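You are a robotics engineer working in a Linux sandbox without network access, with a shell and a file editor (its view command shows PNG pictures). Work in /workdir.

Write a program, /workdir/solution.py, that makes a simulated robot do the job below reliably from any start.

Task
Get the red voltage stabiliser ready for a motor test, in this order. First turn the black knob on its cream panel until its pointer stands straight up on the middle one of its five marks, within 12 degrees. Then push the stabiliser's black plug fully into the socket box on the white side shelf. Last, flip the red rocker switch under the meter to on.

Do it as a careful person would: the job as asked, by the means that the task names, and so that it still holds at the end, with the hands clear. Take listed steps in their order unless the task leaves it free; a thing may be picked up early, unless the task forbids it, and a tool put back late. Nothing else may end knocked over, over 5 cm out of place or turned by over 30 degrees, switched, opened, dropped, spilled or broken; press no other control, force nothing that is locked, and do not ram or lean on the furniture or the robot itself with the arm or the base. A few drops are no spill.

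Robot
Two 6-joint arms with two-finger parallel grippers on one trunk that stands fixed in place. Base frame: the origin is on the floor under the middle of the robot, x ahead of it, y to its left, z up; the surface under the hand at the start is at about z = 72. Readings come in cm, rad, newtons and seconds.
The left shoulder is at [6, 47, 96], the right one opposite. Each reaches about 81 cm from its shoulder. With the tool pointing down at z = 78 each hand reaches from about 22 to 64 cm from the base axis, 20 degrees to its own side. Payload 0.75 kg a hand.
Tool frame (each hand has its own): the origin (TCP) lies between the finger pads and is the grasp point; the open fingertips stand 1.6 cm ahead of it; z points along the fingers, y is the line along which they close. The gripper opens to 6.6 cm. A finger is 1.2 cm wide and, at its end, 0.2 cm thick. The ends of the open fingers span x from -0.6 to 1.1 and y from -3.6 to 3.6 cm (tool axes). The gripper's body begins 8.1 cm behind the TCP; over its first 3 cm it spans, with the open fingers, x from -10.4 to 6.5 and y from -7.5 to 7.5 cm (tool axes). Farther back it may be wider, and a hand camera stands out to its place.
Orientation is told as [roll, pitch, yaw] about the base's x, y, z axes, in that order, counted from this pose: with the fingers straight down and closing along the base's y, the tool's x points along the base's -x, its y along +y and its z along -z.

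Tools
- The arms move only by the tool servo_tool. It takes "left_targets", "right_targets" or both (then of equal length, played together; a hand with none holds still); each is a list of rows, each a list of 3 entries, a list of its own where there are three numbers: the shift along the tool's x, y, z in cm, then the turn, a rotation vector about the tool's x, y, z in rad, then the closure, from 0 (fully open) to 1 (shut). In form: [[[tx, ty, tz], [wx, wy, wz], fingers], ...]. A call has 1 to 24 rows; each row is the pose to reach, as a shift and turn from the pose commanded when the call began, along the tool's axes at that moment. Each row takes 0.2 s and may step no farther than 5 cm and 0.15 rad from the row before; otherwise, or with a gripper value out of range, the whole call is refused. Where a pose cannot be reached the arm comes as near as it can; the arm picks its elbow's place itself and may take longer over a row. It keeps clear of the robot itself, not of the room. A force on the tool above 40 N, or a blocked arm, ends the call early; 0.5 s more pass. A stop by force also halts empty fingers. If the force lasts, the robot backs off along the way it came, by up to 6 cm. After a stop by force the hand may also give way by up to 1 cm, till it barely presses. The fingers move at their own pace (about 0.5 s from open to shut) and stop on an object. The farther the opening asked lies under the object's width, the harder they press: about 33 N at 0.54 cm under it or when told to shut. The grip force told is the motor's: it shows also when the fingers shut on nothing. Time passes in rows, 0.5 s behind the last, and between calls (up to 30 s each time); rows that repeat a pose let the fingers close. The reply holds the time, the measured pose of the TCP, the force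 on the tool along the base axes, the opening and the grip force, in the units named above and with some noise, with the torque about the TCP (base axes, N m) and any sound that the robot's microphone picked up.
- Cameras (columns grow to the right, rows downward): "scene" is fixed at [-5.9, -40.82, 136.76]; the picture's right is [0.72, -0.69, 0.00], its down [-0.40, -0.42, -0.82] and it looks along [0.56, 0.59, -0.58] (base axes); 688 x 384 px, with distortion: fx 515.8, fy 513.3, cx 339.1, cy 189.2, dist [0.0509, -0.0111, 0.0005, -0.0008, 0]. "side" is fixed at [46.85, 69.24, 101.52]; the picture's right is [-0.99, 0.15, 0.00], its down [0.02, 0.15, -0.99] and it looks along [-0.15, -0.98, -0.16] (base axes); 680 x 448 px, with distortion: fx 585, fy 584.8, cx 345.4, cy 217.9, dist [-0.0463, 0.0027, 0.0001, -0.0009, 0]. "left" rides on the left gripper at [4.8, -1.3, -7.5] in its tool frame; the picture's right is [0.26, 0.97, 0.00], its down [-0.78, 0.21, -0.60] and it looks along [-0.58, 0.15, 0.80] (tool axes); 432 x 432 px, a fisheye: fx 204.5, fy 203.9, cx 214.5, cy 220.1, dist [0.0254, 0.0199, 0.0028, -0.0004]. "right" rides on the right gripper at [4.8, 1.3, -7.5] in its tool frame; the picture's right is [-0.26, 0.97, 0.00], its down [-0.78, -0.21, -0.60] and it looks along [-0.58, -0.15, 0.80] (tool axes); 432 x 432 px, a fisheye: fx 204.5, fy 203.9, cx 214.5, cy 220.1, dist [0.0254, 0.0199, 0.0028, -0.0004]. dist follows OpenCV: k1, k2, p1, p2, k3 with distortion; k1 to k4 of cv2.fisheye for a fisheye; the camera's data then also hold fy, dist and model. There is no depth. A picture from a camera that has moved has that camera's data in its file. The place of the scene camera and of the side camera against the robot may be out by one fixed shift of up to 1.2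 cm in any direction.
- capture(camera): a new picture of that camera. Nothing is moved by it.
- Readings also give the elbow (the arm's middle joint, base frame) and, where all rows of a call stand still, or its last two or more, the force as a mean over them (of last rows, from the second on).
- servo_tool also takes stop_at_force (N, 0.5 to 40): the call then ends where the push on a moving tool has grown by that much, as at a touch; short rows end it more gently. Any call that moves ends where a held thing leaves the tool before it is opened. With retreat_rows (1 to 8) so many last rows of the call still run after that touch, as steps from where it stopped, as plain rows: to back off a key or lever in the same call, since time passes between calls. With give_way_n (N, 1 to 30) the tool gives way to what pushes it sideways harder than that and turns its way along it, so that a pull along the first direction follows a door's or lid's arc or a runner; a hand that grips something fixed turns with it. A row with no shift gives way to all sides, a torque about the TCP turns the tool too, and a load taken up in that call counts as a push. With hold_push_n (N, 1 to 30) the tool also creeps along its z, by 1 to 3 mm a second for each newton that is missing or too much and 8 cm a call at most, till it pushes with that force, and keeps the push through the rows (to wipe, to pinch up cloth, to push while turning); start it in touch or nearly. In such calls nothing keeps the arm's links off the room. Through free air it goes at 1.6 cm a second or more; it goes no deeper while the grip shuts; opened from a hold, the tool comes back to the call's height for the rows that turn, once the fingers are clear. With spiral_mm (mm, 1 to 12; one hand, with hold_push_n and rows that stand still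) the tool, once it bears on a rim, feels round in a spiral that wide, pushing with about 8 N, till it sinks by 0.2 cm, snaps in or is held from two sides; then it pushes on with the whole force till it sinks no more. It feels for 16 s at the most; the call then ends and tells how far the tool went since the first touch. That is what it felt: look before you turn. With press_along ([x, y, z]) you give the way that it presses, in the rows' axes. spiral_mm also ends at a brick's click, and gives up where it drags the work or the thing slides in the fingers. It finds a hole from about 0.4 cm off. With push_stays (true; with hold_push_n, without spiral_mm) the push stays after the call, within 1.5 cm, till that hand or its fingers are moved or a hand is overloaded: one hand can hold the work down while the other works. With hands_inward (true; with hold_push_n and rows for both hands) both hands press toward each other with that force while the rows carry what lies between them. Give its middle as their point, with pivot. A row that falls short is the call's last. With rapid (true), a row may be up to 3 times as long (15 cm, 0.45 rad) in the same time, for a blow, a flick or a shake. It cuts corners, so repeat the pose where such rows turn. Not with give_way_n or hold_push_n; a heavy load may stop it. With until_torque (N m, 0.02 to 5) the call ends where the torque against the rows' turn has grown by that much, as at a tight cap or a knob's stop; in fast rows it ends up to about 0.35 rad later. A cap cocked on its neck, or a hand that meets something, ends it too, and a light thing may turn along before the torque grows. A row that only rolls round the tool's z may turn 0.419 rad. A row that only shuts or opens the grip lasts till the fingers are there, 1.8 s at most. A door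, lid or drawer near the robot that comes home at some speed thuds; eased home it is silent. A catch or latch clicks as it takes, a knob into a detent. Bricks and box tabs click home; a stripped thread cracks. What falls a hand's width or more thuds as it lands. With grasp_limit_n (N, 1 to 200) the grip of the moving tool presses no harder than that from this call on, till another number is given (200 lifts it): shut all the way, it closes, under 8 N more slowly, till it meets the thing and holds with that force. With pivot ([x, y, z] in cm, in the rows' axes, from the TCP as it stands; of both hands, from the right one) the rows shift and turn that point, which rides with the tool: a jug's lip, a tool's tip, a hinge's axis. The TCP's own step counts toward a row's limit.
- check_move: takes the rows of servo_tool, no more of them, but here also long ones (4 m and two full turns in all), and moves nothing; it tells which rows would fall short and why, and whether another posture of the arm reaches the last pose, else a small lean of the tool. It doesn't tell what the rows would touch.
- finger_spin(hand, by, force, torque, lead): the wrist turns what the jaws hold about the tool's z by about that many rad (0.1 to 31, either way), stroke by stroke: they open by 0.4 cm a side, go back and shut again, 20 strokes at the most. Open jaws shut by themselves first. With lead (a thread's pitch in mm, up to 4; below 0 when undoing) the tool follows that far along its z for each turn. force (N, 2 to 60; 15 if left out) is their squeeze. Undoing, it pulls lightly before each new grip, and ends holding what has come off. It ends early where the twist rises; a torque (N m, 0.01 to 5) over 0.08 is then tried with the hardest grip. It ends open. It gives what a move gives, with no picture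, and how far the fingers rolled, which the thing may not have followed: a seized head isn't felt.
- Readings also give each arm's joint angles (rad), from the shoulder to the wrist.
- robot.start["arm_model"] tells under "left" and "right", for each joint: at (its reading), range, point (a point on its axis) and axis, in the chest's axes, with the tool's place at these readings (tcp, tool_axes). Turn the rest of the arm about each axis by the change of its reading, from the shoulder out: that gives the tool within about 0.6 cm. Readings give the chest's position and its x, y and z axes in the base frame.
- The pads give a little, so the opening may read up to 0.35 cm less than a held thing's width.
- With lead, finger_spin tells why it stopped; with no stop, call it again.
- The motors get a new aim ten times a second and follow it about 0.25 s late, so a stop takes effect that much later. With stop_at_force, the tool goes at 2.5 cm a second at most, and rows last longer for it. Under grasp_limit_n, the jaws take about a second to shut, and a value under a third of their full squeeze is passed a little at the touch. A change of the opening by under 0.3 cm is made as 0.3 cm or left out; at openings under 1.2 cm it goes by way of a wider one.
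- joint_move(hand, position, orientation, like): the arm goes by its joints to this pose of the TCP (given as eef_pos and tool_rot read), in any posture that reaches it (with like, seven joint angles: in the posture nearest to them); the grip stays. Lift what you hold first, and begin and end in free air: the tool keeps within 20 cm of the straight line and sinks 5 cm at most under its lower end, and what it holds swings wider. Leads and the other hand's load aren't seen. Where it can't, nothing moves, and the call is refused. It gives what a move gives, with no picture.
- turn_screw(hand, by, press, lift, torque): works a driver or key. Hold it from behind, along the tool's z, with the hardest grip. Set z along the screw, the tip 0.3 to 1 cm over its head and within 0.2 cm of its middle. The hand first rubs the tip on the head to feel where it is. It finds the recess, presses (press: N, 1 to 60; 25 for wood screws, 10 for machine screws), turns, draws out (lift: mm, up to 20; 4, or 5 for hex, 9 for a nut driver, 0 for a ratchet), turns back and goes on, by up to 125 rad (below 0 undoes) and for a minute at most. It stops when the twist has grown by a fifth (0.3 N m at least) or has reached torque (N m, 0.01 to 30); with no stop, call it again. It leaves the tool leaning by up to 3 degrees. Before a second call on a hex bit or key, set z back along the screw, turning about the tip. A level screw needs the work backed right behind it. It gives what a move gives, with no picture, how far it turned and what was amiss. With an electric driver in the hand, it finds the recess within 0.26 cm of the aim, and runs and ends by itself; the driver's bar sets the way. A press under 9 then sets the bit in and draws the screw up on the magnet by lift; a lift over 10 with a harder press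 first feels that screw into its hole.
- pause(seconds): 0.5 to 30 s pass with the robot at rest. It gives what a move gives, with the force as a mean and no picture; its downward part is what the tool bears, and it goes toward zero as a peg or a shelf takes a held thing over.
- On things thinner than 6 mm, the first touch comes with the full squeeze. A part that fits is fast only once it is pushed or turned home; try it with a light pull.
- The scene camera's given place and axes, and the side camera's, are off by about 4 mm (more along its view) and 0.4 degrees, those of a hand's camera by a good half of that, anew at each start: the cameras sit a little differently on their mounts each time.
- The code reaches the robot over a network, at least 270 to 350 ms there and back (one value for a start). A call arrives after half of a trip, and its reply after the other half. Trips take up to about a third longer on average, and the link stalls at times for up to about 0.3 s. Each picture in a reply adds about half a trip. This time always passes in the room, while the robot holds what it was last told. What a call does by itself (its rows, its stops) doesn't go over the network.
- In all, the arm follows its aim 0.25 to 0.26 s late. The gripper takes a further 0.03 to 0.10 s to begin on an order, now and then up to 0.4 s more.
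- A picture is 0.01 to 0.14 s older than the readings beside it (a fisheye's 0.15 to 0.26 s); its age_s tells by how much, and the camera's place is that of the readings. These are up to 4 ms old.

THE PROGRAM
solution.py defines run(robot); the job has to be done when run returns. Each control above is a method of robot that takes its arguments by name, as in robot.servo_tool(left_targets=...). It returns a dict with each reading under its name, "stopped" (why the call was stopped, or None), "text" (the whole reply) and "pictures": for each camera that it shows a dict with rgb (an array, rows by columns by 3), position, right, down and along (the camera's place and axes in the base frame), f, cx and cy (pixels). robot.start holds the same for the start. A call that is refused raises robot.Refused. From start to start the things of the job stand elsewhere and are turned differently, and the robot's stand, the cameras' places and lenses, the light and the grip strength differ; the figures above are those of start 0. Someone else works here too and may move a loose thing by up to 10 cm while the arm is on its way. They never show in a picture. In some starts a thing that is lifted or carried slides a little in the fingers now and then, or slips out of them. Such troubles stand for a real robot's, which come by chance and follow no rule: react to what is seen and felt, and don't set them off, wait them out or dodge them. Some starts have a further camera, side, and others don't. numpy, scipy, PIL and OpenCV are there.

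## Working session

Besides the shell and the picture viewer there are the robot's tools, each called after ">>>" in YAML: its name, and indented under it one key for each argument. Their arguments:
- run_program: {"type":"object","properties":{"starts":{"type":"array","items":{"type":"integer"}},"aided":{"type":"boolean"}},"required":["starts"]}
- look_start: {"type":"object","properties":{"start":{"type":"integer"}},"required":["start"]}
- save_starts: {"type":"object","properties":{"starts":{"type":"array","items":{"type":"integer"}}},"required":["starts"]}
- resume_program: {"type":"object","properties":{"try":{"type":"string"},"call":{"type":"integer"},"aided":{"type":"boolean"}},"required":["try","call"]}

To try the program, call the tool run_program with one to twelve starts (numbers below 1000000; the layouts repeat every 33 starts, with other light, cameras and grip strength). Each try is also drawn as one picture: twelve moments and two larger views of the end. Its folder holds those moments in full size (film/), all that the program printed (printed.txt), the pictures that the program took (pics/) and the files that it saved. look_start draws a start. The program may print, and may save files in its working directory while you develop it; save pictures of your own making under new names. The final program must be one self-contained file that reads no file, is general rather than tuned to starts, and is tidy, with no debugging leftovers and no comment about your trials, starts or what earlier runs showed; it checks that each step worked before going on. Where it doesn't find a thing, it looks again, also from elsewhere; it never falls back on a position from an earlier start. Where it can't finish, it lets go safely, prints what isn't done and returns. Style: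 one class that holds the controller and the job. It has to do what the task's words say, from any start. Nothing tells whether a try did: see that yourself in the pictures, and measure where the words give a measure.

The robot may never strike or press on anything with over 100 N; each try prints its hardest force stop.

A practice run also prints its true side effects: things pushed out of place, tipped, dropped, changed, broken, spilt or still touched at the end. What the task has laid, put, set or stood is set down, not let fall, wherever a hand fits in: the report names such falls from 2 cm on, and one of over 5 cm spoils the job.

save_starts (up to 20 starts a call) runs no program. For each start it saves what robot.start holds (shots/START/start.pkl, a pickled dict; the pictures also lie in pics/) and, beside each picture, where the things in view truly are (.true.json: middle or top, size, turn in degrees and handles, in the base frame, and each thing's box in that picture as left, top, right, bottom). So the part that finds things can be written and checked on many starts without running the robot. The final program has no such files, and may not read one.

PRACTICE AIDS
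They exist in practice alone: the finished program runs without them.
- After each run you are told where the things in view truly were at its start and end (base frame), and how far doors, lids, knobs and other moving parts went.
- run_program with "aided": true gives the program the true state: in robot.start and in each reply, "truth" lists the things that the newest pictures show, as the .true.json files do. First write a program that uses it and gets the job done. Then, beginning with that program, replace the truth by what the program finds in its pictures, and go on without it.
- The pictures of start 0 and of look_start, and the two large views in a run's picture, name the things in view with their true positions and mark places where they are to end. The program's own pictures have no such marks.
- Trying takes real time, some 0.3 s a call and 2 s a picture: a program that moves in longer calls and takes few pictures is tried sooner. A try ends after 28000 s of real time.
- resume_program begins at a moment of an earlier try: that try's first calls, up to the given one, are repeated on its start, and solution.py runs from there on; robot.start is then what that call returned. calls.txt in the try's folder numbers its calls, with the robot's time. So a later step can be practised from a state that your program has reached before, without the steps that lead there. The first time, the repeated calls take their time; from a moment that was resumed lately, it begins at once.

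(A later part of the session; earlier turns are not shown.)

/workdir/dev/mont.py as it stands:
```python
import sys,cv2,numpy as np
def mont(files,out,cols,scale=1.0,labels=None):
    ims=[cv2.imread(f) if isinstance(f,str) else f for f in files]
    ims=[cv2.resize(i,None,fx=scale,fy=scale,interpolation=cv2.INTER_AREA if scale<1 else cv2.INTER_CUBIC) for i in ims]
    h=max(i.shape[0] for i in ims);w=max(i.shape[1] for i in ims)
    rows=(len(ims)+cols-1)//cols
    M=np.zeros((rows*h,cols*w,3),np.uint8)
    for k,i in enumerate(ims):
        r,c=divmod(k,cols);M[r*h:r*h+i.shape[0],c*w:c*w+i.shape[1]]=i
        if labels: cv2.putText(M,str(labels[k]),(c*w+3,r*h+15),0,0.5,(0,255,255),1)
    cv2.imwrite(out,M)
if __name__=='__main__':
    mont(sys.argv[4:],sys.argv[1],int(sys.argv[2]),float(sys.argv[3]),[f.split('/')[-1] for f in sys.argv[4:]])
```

View /workdir/dev/m.png

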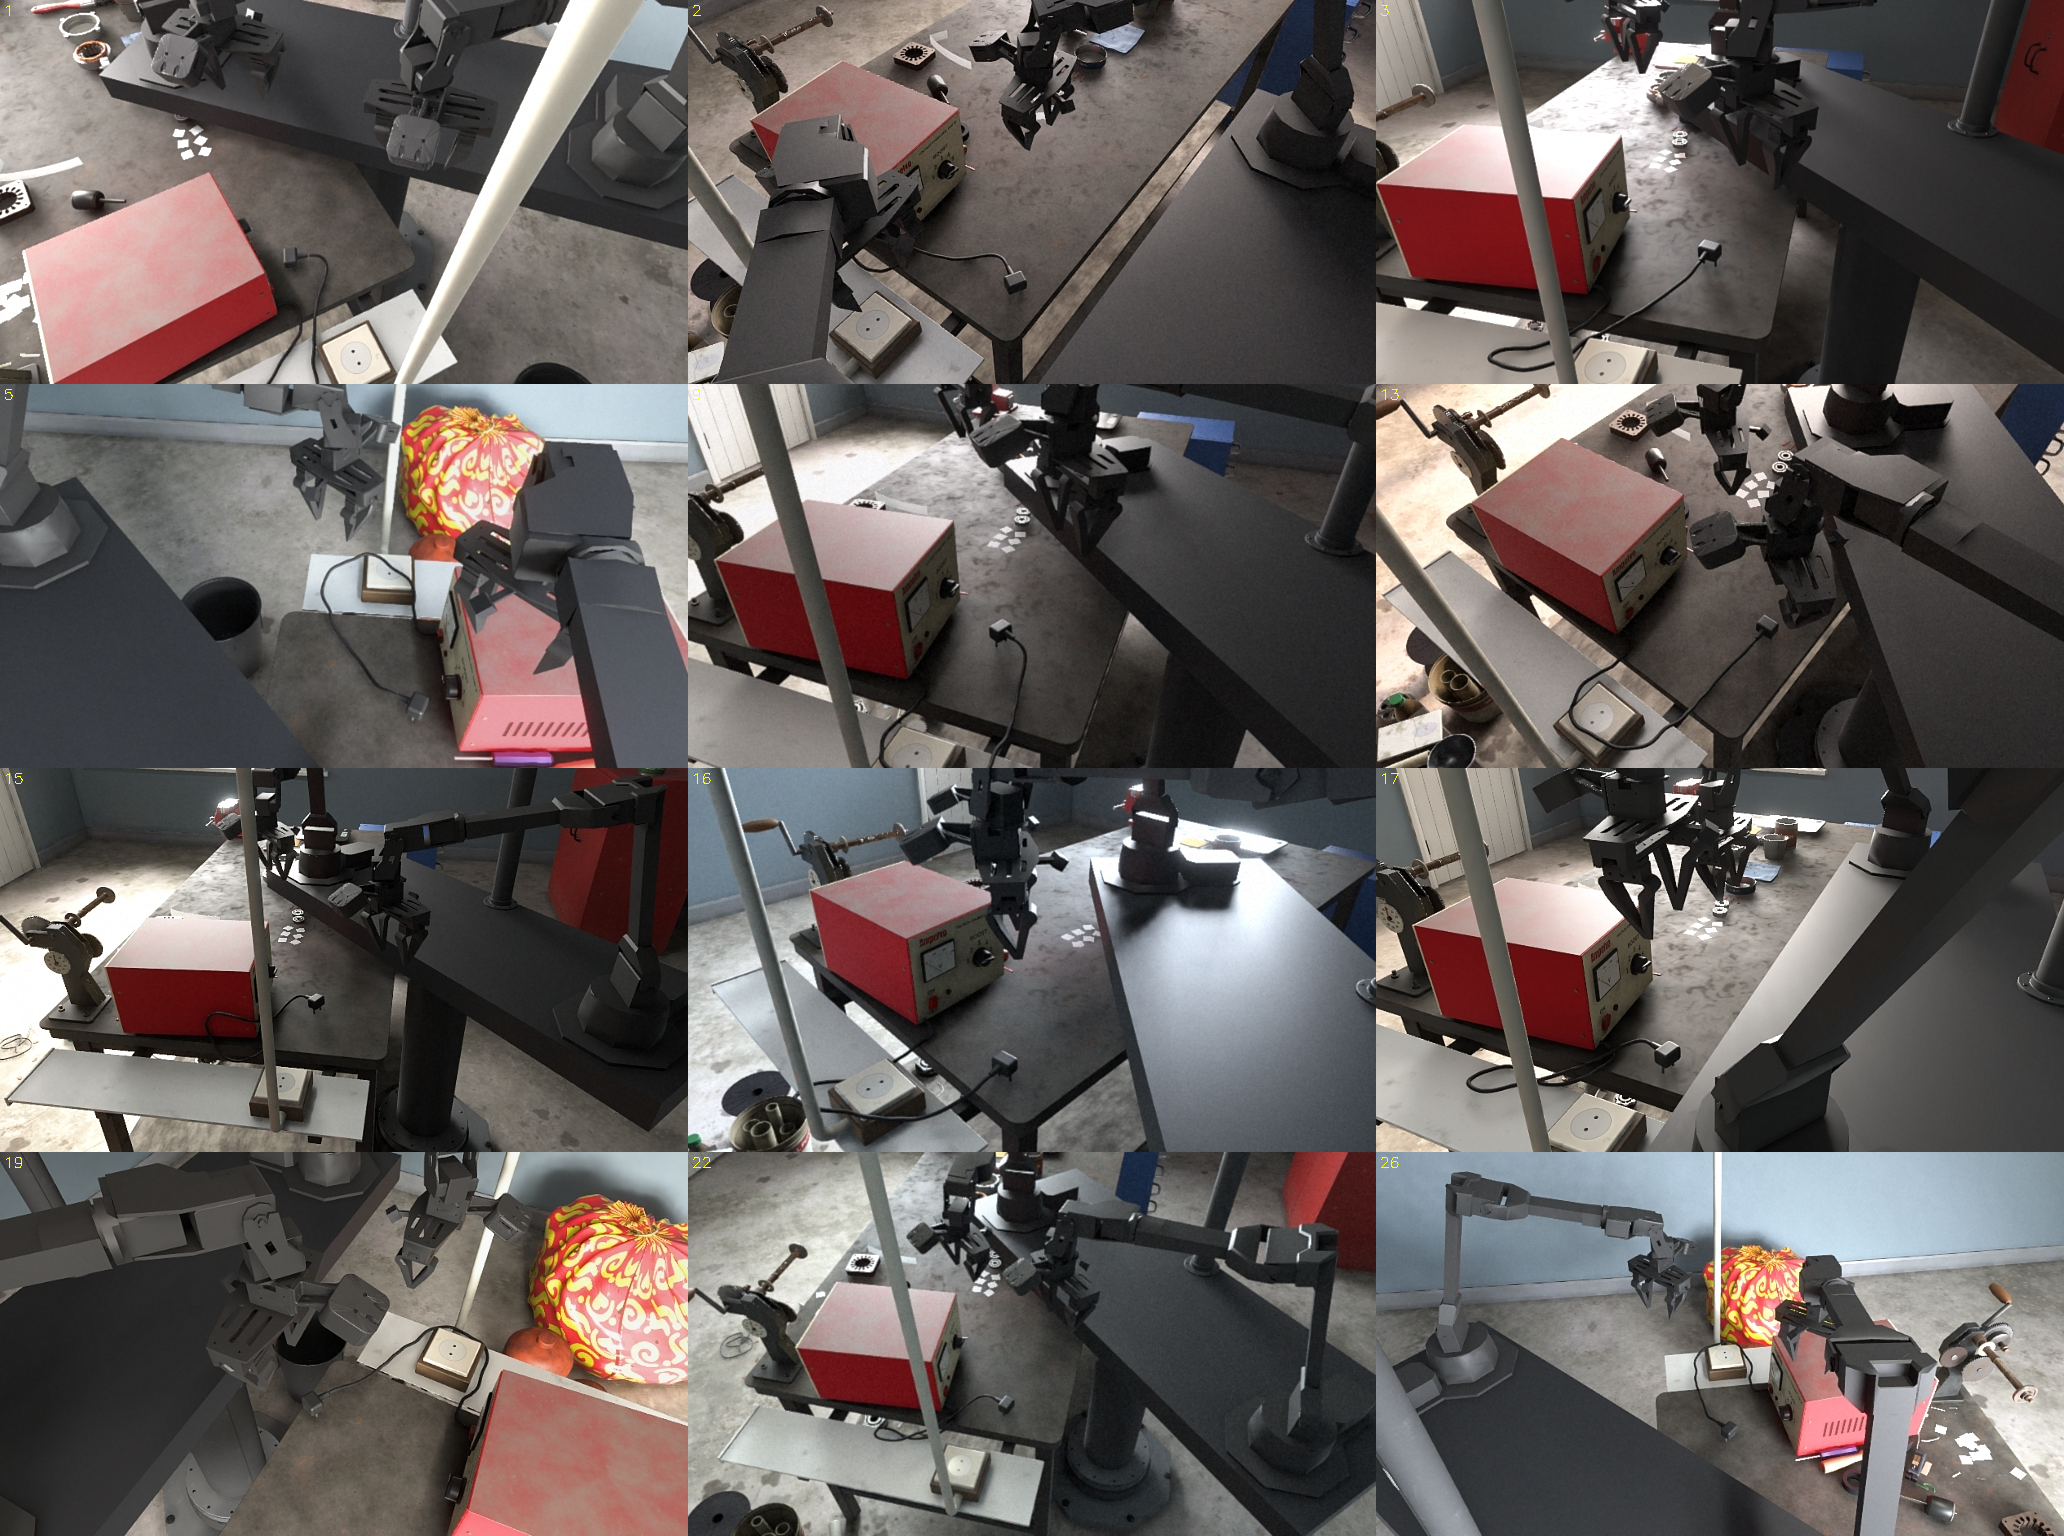

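View /workdir/dev/m2.png

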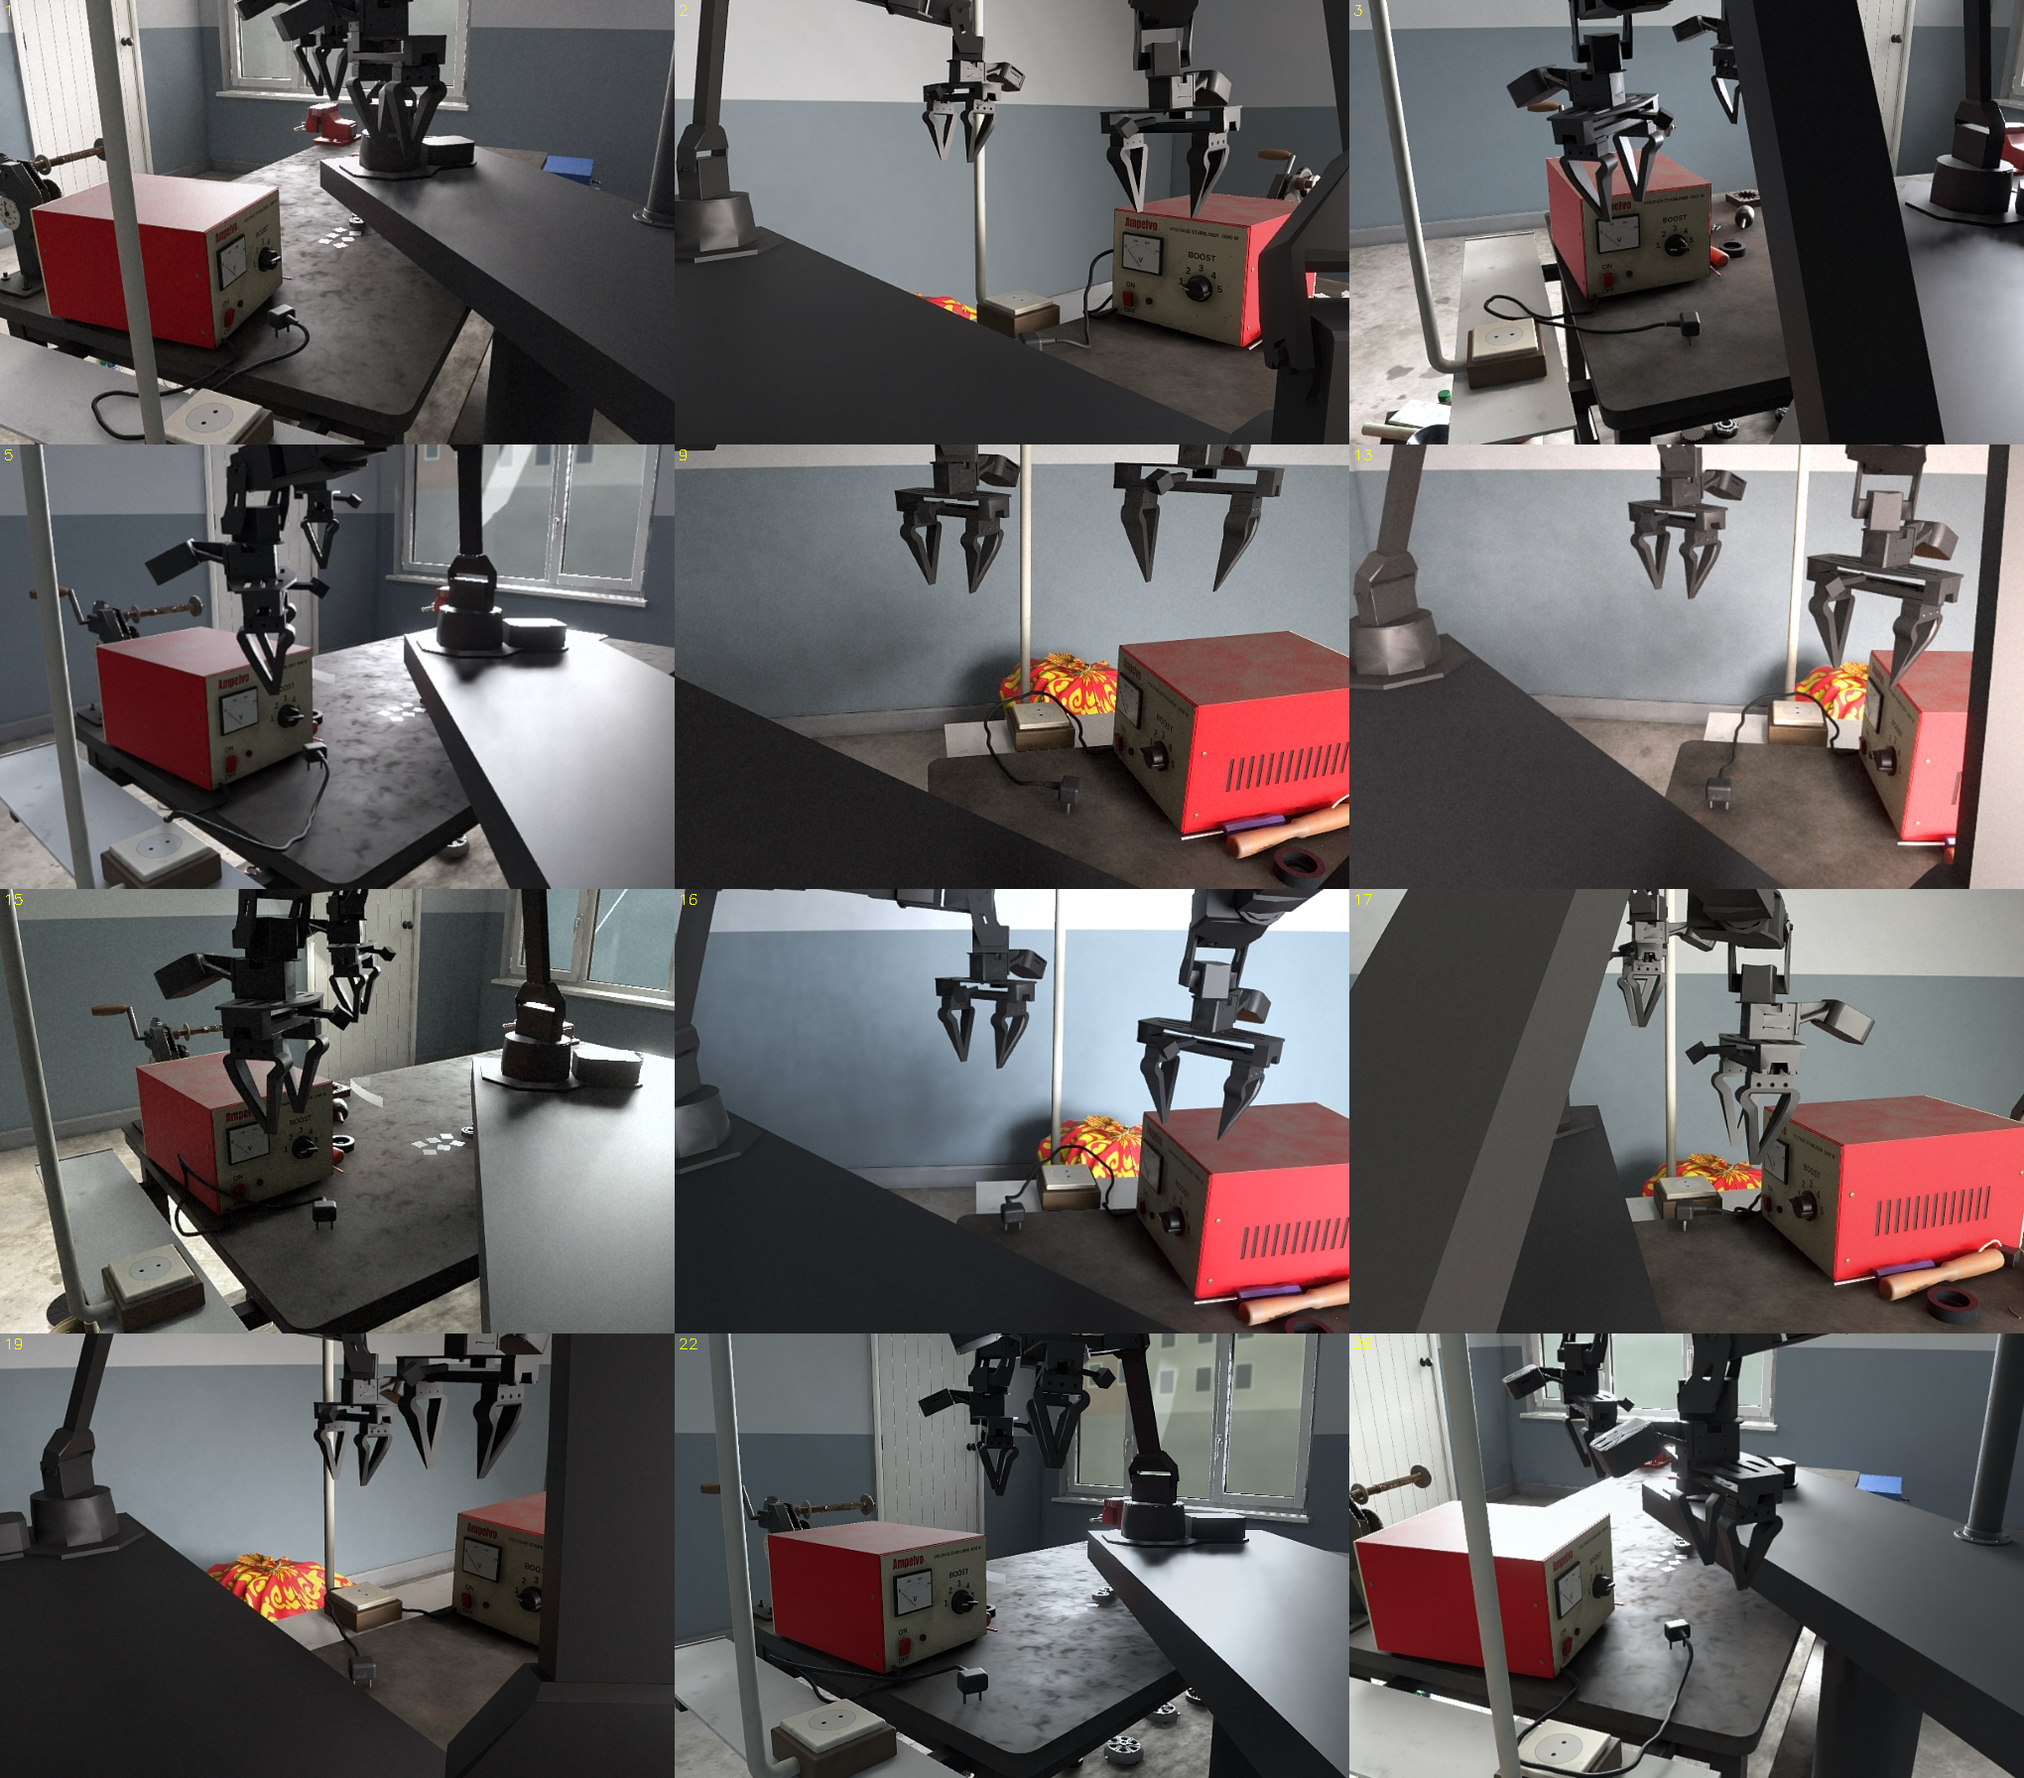

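```bash
cd /workdir; cat > dev/base.py <<'E'
import numpy as np, cv2, pickle, time
from scipy.spatial.transform import Rotation as Rot
R0=np.diag([-1.,1,-1])
def unit(v):
    v=np.asarray(v,float); return v/np.linalg.norm(v)
def rv(v): return Rot.from_rotvec(v).as_matrix()
def logr(R): return Rot.from_matrix(R).as_rotvec()
def aim(z,x):
    z=unit(z); x=unit(np.asarray(x,float)-z*np.dot(x,z)); return np.column_stack([x,np.cross(z,x),z])
class B:
    def __init__(s,robot):
        s.r=robot; s.last=robot.start; s.grip={'left':0.,'right':0.}; s.log=[]; s.truth={}
        s.note(robot.start,'start')
    def note(s,rep,tag):
        if 'left_eef_pos' in rep: s.last=rep
        for t in rep.get('truth',[]) or []: s.truth[t['name']]=t
        s.log.append((tag,{k:v for k,v in rep.items() if k!='pictures'},None))
        return rep
    def pose(s,h):
        return np.array(s.last[h+'_eef_pos']),Rot.from_euler('xyz',s.last[h+'_tool_rot']).as_matrix()@R0
    def go(s,h,p,R,grip=None,step=3.,turn=.13,hold=1,**kw):
        if grip is not None: s.grip[h]=grip
        while True:
            p0,Q=s.pose(h); t=Q.T@(np.asarray(p)-p0); w=logr(Q.T@R)
            n=int(max(1,np.ceil(np.linalg.norm(t)/step),np.ceil(np.linalg.norm(w)/turn)))
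            m=min(n,24-hold)
            rows=[[(t*k/n).tolist(),(w*k/n).tolist(),s.grip[h]] for k in range(1,m+1)]
            rows+= [rows[-1]]*hold
            rep=s.note(s.r.servo_tool(**{h+'_targets':rows},**kw),'go')
            if m==n or rep['stopped']: break
        p1,Q1=s.pose(h)
        print('go',h,np.round(p,2),'err',np.round(p1-p,2),np.round(np.degrees(logr(Q1@R.T)),1),'F',rep[h+'_contact_force'],'q',rep[h+'_joint angles'],rep['stopped'],'t',rep['clock'])
        return rep
    def cap(s,c,tag=''):
        rep=s.r.capture(camera=c); s.note(rep,'cap')
        pic=rep['pictures'][c]
        s.log[-1]=('cap '+c+' '+tag,{k:v for k,v in s.last.items() if k!='pictures'}|{'truth':rep.get('truth')},dict(pic))
        return pic
    def save(s):
        pickle.dump(s.log,open('log.pkl','wb'))
E
cat > dev/e1.py <<'E'
def run(robot):
    b=B(robot)
    try:
        T=b.truth
        k=np.array(T['boost knob']['pivot']); a=unit(T['boost knob']['axis']); up=np.array([0,0,1.])
        so=np.array(T['socket']['centre']); pl=np.array(T['stabiliser plug']['centre']); sw=np.array(T['stabiliser switch']['centre'])
        p,R=b.pose('right')
        t0=time.time()
        rep=b.go('right',[30,-42,100],R)
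        print(time.time()-t0); print(rep['text']); print(list(rep.keys()),list(rep['pictures'].keys()))
        t0=time.time()
        rep=robot.capture(camera='left'); print(time.time()-t0); print(rep['text']); print(list(rep.keys()))
        # socket
        d=unit([so[0]-6,so[1]-47,0]); d=a
        for h,back in((14,6),(8,3),(5,0)):
            b.go('left',so+[0,0,h]-back*d,aim([0,0,-1],-d)); b.cap('left','socket')
        b.go('left',so+[0,0,16]-6*d,aim([0,0,-1],-d))
        for h in (14,8,5):
            b.go('left',pl+[0,0,h],aim([0,0,-1],-d)); b.cap('left','plug')
        b.go('left',pl+[0,0,14],aim([0,0,-1],-d))
        mid=(k+sw)/2; mid[2]=80
        for pit,c,dist in((60,mid,14),(45,mid,12),(35,k,10),(35,k,5)):
            z=a*np.cos(np.radians(pit))-up*np.sin(np.radians(pit))
            rep=b.go('left',c-dist*z-a*2,aim(z,-up)); b.cap('left','panel')
        b.cap('scene'); b.cap('side')
        print(robot.check_move(left_targets=[[[0,0,30],[0,0,0],0]])['text'])
    finally:
        b.save()
E
cat dev/base.py dev/e1.py > solution.py
```

```text
(no output)
```

>>> run_program:
  starts: [0]
  aided: true

```text
start 0: the program ran to its end; ended at 29 s after 27 calls; force stops 0; side effects: none; picture: runs/003_start0/film.png
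truly, at the start (base frame, cm): boost knob middle [44.1, -19.7, 79.6], turned to 0.0 degrees (shut 0.0, open 160.0); stabiliser plug middle [38.7, 3.3, 74.0], turned -127.0 degrees; socket middle [57.3, 6.4, 72.5], turned 45.0 degrees; stabiliser switch middle [51.9, -11.1, 75.6], turned to -12.0 degrees (shut -12.0, open 12.0); voltage stabiliser middle [58.6, -26.3, 80.6], turned 50.0 degrees; stabiliser cord middle [52.0, 6.2, 71.9]; purple slot pick middle [44.4, -30.2, 73.0], turned 140.0 degrees; bearing cup middle [41.9, -38.0, 72.8], turned 45.0 degrees; wooden tool handle middle [48.3, -36.2, 73.3], turned 146.0 degrees; insulation film square middle [25.2, -39.4, 72.0], its own corners [[26.6, -40.3, 72.0], [26.2, -38.0, 72.0], [23.9, -38.5, 72.0], [24.3, -40.7, 72.0]], 100% lying open; insulation film square middle [27.4, -42.6, 72.0], its own corners [[27.5, -44.3, 72.0], [29.0, -42.6, 72.0], [27.2, -41.0, 72.0], [25.7, -42.7, 72.0]], 100% lying open; insulation film square middle [22.7, -41.9, 72.0], its own corners [[23.7, -43.2, 72.0], [24.0, -40.9, 72.0], [21.6, -40.6, 72.0], [21.4, -42.9, 72.0]], 100% lying open; insulation film square middle [24.8, -45.2, 72.0], its own corners [[24.5, -46.8, 72.0], [26.4, -45.6, 72.0], [25.2, -43.6, 72.0], [23.2, -44.8, 72.0]], 100% lying open; insulation film square middle [20.1, -44.5, 72.0], its own corners [[20.8, -46.0, 72.0], [21.7, -43.9, 72.0], [19.5, -42.9, 72.0], [18.6, -45.0, 72.0]], 100% lying open; insulation film square middle [22.3, -47.7, 72.0], its own corners [[21.5, -49.2, 72.0], [23.7, -48.6, 72.0], [23.1, -46.3, 72.0], [20.8, -46.9, 72.0]], 100% lying open; small motor rotor middle [44.9, -51.4, 74.0], turned 107.0 degrees
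truly, at the end (base frame, cm): boost knob middle [44.1, -19.7, 79.6], turned to 0.0 degrees (shut 0.0, open 160.0); stabiliser plug middle [38.7, 3.3, 74.0], turned -127.0 degrees; socket middle [57.3, 6.4, 72.5], turned 45.0 degrees; stabiliser switch middle [51.9, -11.1, 75.6], turned to -12.0 degrees (shut -12.0, open 12.0); purple slot pick middle [44.4, -30.2, 73.0], turned 140.0 degrees; voltage stabiliser middle [58.6, -26.3, 80.6], turned 50.0 degrees; wooden tool handle middle [48.3, -36.2, 73.3], turned 146.0 degrees; bearing cup middle [41.9, -38.0, 72.8], turned 45.0 degrees; stabiliser cord middle [52.0, 6.2, 71.9]; insulation film square middle [27.4, -42.6, 72.0], its own corners [[27.5, -44.3, 72.0], [29.0, -42.6, 72.0], [27.2, -41.0, 72.0], [25.7, -42.7, 72.0]], 100% lying open; insulation film square middle [25.2, -39.4, 72.0], its own corners [[26.6, -40.3, 72.0], [26.2, -38.0, 72.0], [23.9, -38.5, 72.0], [24.3, -40.7, 72.0]], 100% lying open; insulation film square middle [24.8, -45.2, 72.0], its own corners [[24.5, -46.8, 72.0], [26.4, -45.6, 72.0], [25.2, -43.6, 72.0], [23.2, -44.8, 72.0]], 100% lying open; insulation film square middle [22.7, -41.9, 72.0], its own corners [[23.7, -43.2, 72.0], [24.0, -40.9, 72.0], [21.6, -40.6, 72.0], [21.4, -42.9, 72.0]], 100% lying open; insulation film square middle [22.3, -47.7, 72.0], its own corners [[21.5, -49.2, 72.0], [23.7, -48.6, 72.0], [23.1, -46.3, 72.0], [20.8, -46.9, 72.0]], 100% lying open; insulation film square middle [20.1, -44.5, 72.0], its own corners [[20.8, -46.0, 72.0], [21.7, -43.9, 72.0], [19.5, -42.9, 72.0], [18.6, -45.0, 72.0]], 100% lying open; ball bearing middle [17.7, -49.2, 72.5], turned 45.0 degrees
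truly, parts that move: boost knob turns from 0 (shut) to 160 (open) degrees: 0 at the start, 0 to 0 on the way, 0 at the end; stabiliser switch turns from -12 (shut) to 12 (open) degrees: -12 at the start, -12 to -12 on the way, -12 at the end; voltmeter needle turns from 0 (shut) to 90 (open) degrees: -0 at the start, -0 to -0 on the way, -0 at the end
, 0.0], [0.0, 1.0, 0.0], [0.0, 0.0, 1.0]]
['stopped', 'text', 'clock', 'left_eef_pos', 'left_tool_rot', 'left_contact_force', 'left_ft_torque', 'left_opening', 'left_grasp_force', 'left_joint angles', 'left_elbow', 'right_eef_pos', 'right_tool_rot', 'right_contact_force', 'right_ft_torque', 'right_opening', 'right_grasp_force', 'right_joint angles', 'right_elbow', "right joints allow a turn about the tool's z of", 'chest position', 'chest axes', 'truth', 'pictures'] []
0.8560225963592529
taken
['stopped', 'text', 'taken', 'truth', 'pictures']
go left [52.69 10.24 86.5 ] err [-0.11 -0.03  0.29] [0.2 0.2 0.1] F [-18.3, 13.4, -0.8] q [0.668, 1.131, 0.0, 0.328, 0.0, 1.689, -0.023] None t 5.5
go left [54.99  8.32 80.5 ] err [-1.97  1.56  5.79] [-0.3 -0.4  0.1] F [-1.0, 0.8, 3.4] q [0.668, 1.192, 0.0, 0.222, 0.0, 1.719, -0.024] None t 7.0
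go left [57.3  6.4 77.5] err [-4.19  3.42  8.44] [-0.4 -0.5  0.1] F [0.3, -0.1, 4.3] q [0.668, 1.206, 0.0, 0.204, 0.0, 1.719, -0.024] None t 8.5
go left [52.69 10.24 88.5 ] err [-0.49  0.33 -1.76] [1.3 1.5 0.1] F [-9.4, 7.4, -2.3] q [0.668, 1.143, 0.0, 0.304, 0.0, 1.731, -0.024] None t 10.3
go left [38.7  3.3 88. ] err [ 0.55  0.17 -0.63] [ 0.4 -0.1 -0.4] F [19.2, -24.5, -2.5] q [0.922, 0.785, 0.0, 0.976, -0.005, 1.388, 0.22] None t 12.6
go left [38.7  3.3 82. ] err [ 0.32 -0.47  2.39] [-1.8 -1.6  0.1] F [4.6, -4.4, 5.2] q [0.93, 0.791, 0.0, 1.068, -0.003, 1.241, 0.239] None t 14.4
go left [38.7  3.3 79. ] err [-0.18 -0.09 -0.03] [-0.2 -0.2  0. ] F [5.2, -4.4, 5.6] q [0.932, 0.874, 0.0, 1.098, -0.002, 1.166, 0.239] None t 16.3
go left [38.7  3.3 88. ] err [-0.59  0.52 -2.65] [2.6 1.9 0. ] F [-2.2, 2.1, -7.7] q [0.932, 0.808, 0.0, 1.004, 0.0, 1.388, 0.237] None t 18.6
go left [41.38 -9.9  92.12] err [0.26 0.13 2.69] [-1.5 -1.   0.2] F [-16.4, 29.4, -3.9] q [1.065, 0.899, 0.0, 0.611, -0.208, 1.117, 0.419] None t 20.9
go left [40.24 -8.95 88.49] err [ 0.11  0.16 -2.23] [1.4 0.5 0.2] F [11.1, -24.9, -5.7] q [1.107, 0.784, 0.0, 1.211, -0.623, 0.517, 0.859] None t 23.1
go left [ 36.86 -13.69  85.34] err [ 0.13 -0.11  2.4 ] [-1.4 -0.8 -0.1] F [-6.4, 20.0, 6.1] q [1.22, 0.834, 0.0, 1.185, -1.15, 0.466, 1.421] None t 25.2
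go left [ 40.01 -16.3   82.47] err [-0.39 -0.52 -0.15] [-0.3  0.1 -0.4] F [-8.9, 25.0, 7.5] q [1.192, 1.087, 0.0, 0.857, -0.962, 0.489, 1.204] None t 27.3
left hand would fall short: row 1 (row 1: joint 2 at its end (1 is at the shoulder); short by 27.5 cm and 0.0 rad; no clear posture reaches the last pose from here)
```

```bash
cd /workdir; ls -R runs/003_start0 | head -60; head -50 runs/003_start0/printed.txt; cat runs/003_start0/calls.txt | cut -c1-200 | head -30
```

```text
runs/003_start0:
calls.txt
film
film.png
log.pkl
pics
printed.txt
solution.py

runs/003_start0/film:
00_0s.png
01_6s.png
02_6s.png
03_13s.png
04_13s.png
05_19s.png
06_19s.png
07_25s.png
08_25s.png
09_28s.png
10_28s.png
11_29s.png

runs/003_start0/pics:
000_left.json
000_left.png
000_right.json
000_right.png
000_scene.json
000_scene.png
000_side.json
000_side.png
002_left.json
002_left.png
005_left.json
005_left.png
007_left.json
007_left.png
009_left.json
009_left.png
013_left.json
013_left.png
015_left.json
015_left.png
017_left.json
017_left.png
021_left.json
021_left.png
023_left.json
023_left.png
026_left.json
026_left.png
028_left.json
028_left.png
029_scene.json
029_scene.png
030_side.json
030_side.png
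go right [ 30 -42 100] err [-0.01  0.17 -0.32] [ 0.6  0.2 -0. ] F [11.7, 4.8, 1.2] q [0.206, -0.344, 0.0, 2.136, 0.007, 1.361, 0.204] None t 2.6
1.2679722309112549
clock: 2.6
left_eef_pos: [39.06, 14.85, 97.83]
left_tool_rot: [0.011, 0.009, -0.002]
left_contact_force: [3.9, -4.0, 3.5]
left_ft_torque: [0.21, 0.2, 0.01]
left_opening: 6.6
left_grasp_force: 0.1
left_joint angles: [0.771, 0.379, 0.0, 1.321, 0.0, 1.456, 0.77]
left_elbow: [17.9, 35.4, 121.7]
right_eef_pos: [29.99, -41.83, 99.68]
right_tool_rot: [0.004, 0.012, 0.0]
right_contact_force: [11.7, 4.8, 1.2]
right_ft_torque: [0.16, -0.29, -0.05]
right_opening: 6.6
right_grasp_force: 0.1
right_joint angles: [0.206, -0.344, 0.0, 2.136, 0.007, 1.361, 0.204]
right_elbow: [1.61, -47.92, 126.3]
right joints allow a turn about the tool's z of: [2.793, -3.142]
chest position: [-0.01, 0.02, 96.01]
chest axes: [[1.0, 0.0, 0.0], [0.0, 1.0, 0.0], [0.0, 0.0, 1.0]]
['stopped', 'text', 'clock', 'left_eef_pos', 'left_tool_rot', 'left_contact_force', 'left_ft_torque', 'left_opening', 'left_grasp_force', 'left_joint angles', 'left_elbow', 'right_eef_pos', 'right_tool_rot', 'right_contact_force', 'right_ft_torque', 'right_opening', 'right_grasp_force', 'right_joint angles', 'right_elbow', "right joints allow a turn about the tool's z of", 'chest position', 'chest axes', 'truth', 'pictures'] []
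0.8560225963592529
taken
['stopped', 'text', 'taken', 'truth', 'pictures']
go left [52.69 10.24 86.5 ] err [-0.11 -0.03  0.29] [0.2 0.2 0.1] F [-18.3, 13.4, -0.8] q [0.668, 1.131, 0.0, 0.328, 0.0, 1.689, -0.023] None t 5.5
go left [54.99  8.32 80.5 ] err [-1.97  1.56  5.79] [-0.3 -0.4  0.1] F [-1.0, 0.8, 3.4] q [0.668, 1.192, 0.0, 0.222, 0.0, 1.719, -0.024] None t 7.0
go left [57.3  6.4 77.5] err [-4.19  3.42  8.44] [-0.4 -0.5  0.1] F [0.3, -0.1, 4.3] q [0.668, 1.206, 0.0, 0.204, 0.0, 1.719, -0.024] None t 8.5
go left [52.69 10.24 88.5 ] err [-0.49  0.33 -1.76] [1.3 1.5 0.1] F [-9.4, 7.4, -2.3] q [0.668, 1.143, 0.0, 0.304, 0.0, 1.731, -0.024] None t 10.3
go left [38.7  3.3 88. ] err [ 0.55  0.17 -0.63] [ 0.4 -0.1 -0.4] F [19.2, -24.5, -2.5] q [0.922, 0.785, 0.0, 0.976, -0.005, 1.388, 0.22] None t 12.6
go left [38.7  3.3 82. ] err [ 0.32 -0.47  2.39] [-1.8 -1.6  0.1] F [4.6, -4.4, 5.2] q [0.93, 0.791, 0.0, 1.068, -0.003, 1.241, 0.239] None t 14.4
go left [38.7  3.3 79. ] err [-0.18 -0.09 -0.03] [-0.2 -0.2  0. ] F [5.2, -4.4, 5.6] q [0.932, 0.874, 0.0, 1.098, -0.002, 1.166, 0.239] None t 16.3
go left [38.7  3.3 88. ] err [-0.59  0.52 -2.65] [2.6 1.9 0. ] F [-2.2, 2.1, -7.7] q [0.932, 0.808, 0.0, 1.004, 0.0, 1.388, 0.237] None t 18.6
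go left [41.38 -9.9  92.12] err [0.26 0.13 2.69] [-1.5 -1.   0.2] F [-16.4, 29.4, -3.9] q [1.065, 0.899, 0.0, 0.611, -0.208, 1.117, 0.419] None t 20.9
go left [40.24 -8.95 88.49] err [ 0.11  0.16 -2.23] [1.4 0.5 0.2] F [11.1, -24.9, -5.7] q [1.107, 0.784, 0.0, 1.211, -0.623, 0.517, 0.859] None t 23.1
go left [ 36.86 -13.69  85.34] err [ 0.13 -0.11  2.4 ] [-1.4 -0.8 -0.1] F [-6.4, 20.0, 6.1] q [1.22, 0.834, 0.0, 1.185, -1.15, 0.466, 1.421] None t 25.2
go left [ 40.01 -16.3   82.47] err [-0.39 -0.52 -0.15] [-0.3  0.1 -0.4] F [-8.9, 25.0, 7.5] q [1.192, 1.087, 0.0, 0.857, -0.962, 0.489, 1.204] None t 27.3
left hand would fall short: row 1 (row 1: joint 2 at its end (1 is at the shoulder); short by 27.5 cm and 0.0 rad; no clear posture reaches the last pose from here)
1 2.6 s servo_tool
2 2.9 s capture
3 5.5 s servo_tool
4 5.8 s capture
5 7.0 s servo_tool
6 7.3 s capture
7 8.5 s servo_tool
8 8.9 s capture
9 10.3 s servo_tool
10 12.6 s servo_tool
11 12.9 s capture
12 14.4 s servo_tool
13 14.7 s capture
14 16.3 s servo_tool
15 16.6 s capture
16 18.6 s servo_tool
17 20.9 s servo_tool
18 21.2 s capture
19 23.1 s servo_tool
20 23.4 s capture
21 25.2 s servo_tool
22 25.5 s capture
23 27.3 s servo_tool
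24 27.6 s capture
25 28.1 s capture
26 28.6 s capture
27 29.1 s check_move
```

View /workdir/runs/003_start0/film.png

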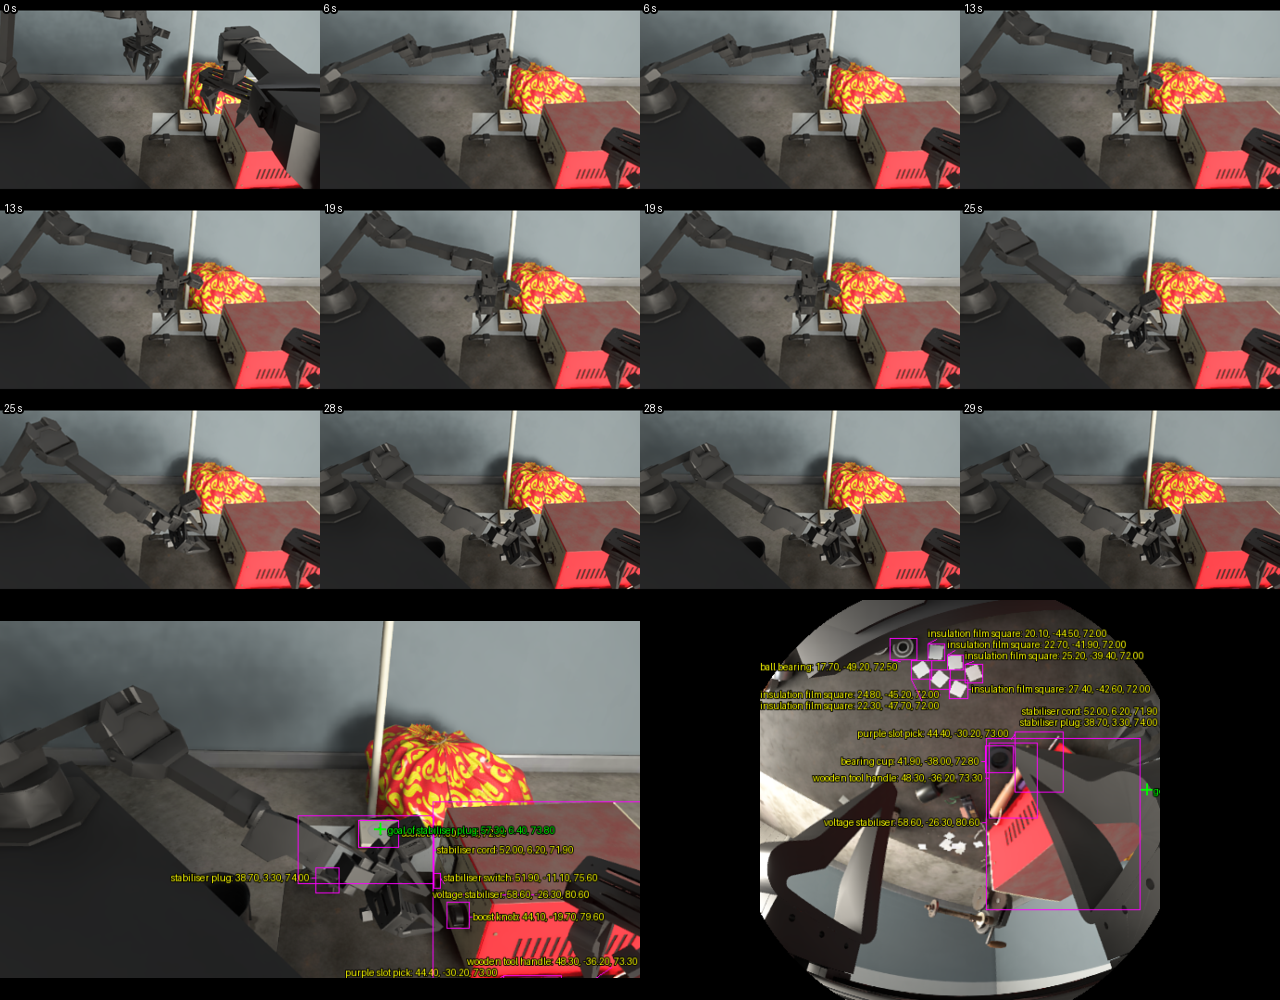

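```bash
cd /workdir; P=runs/003_start0/pics; python3 dev/mont.py dev/m.png 3 1.5 $P/005_left.png $P/013_left.png $P/015_left.png $P/017_left.png $P/021_left.png $P/023_left.png $P/026_left.png $P/028_left.png $P/009_left.png
```

```text
(no output)
```

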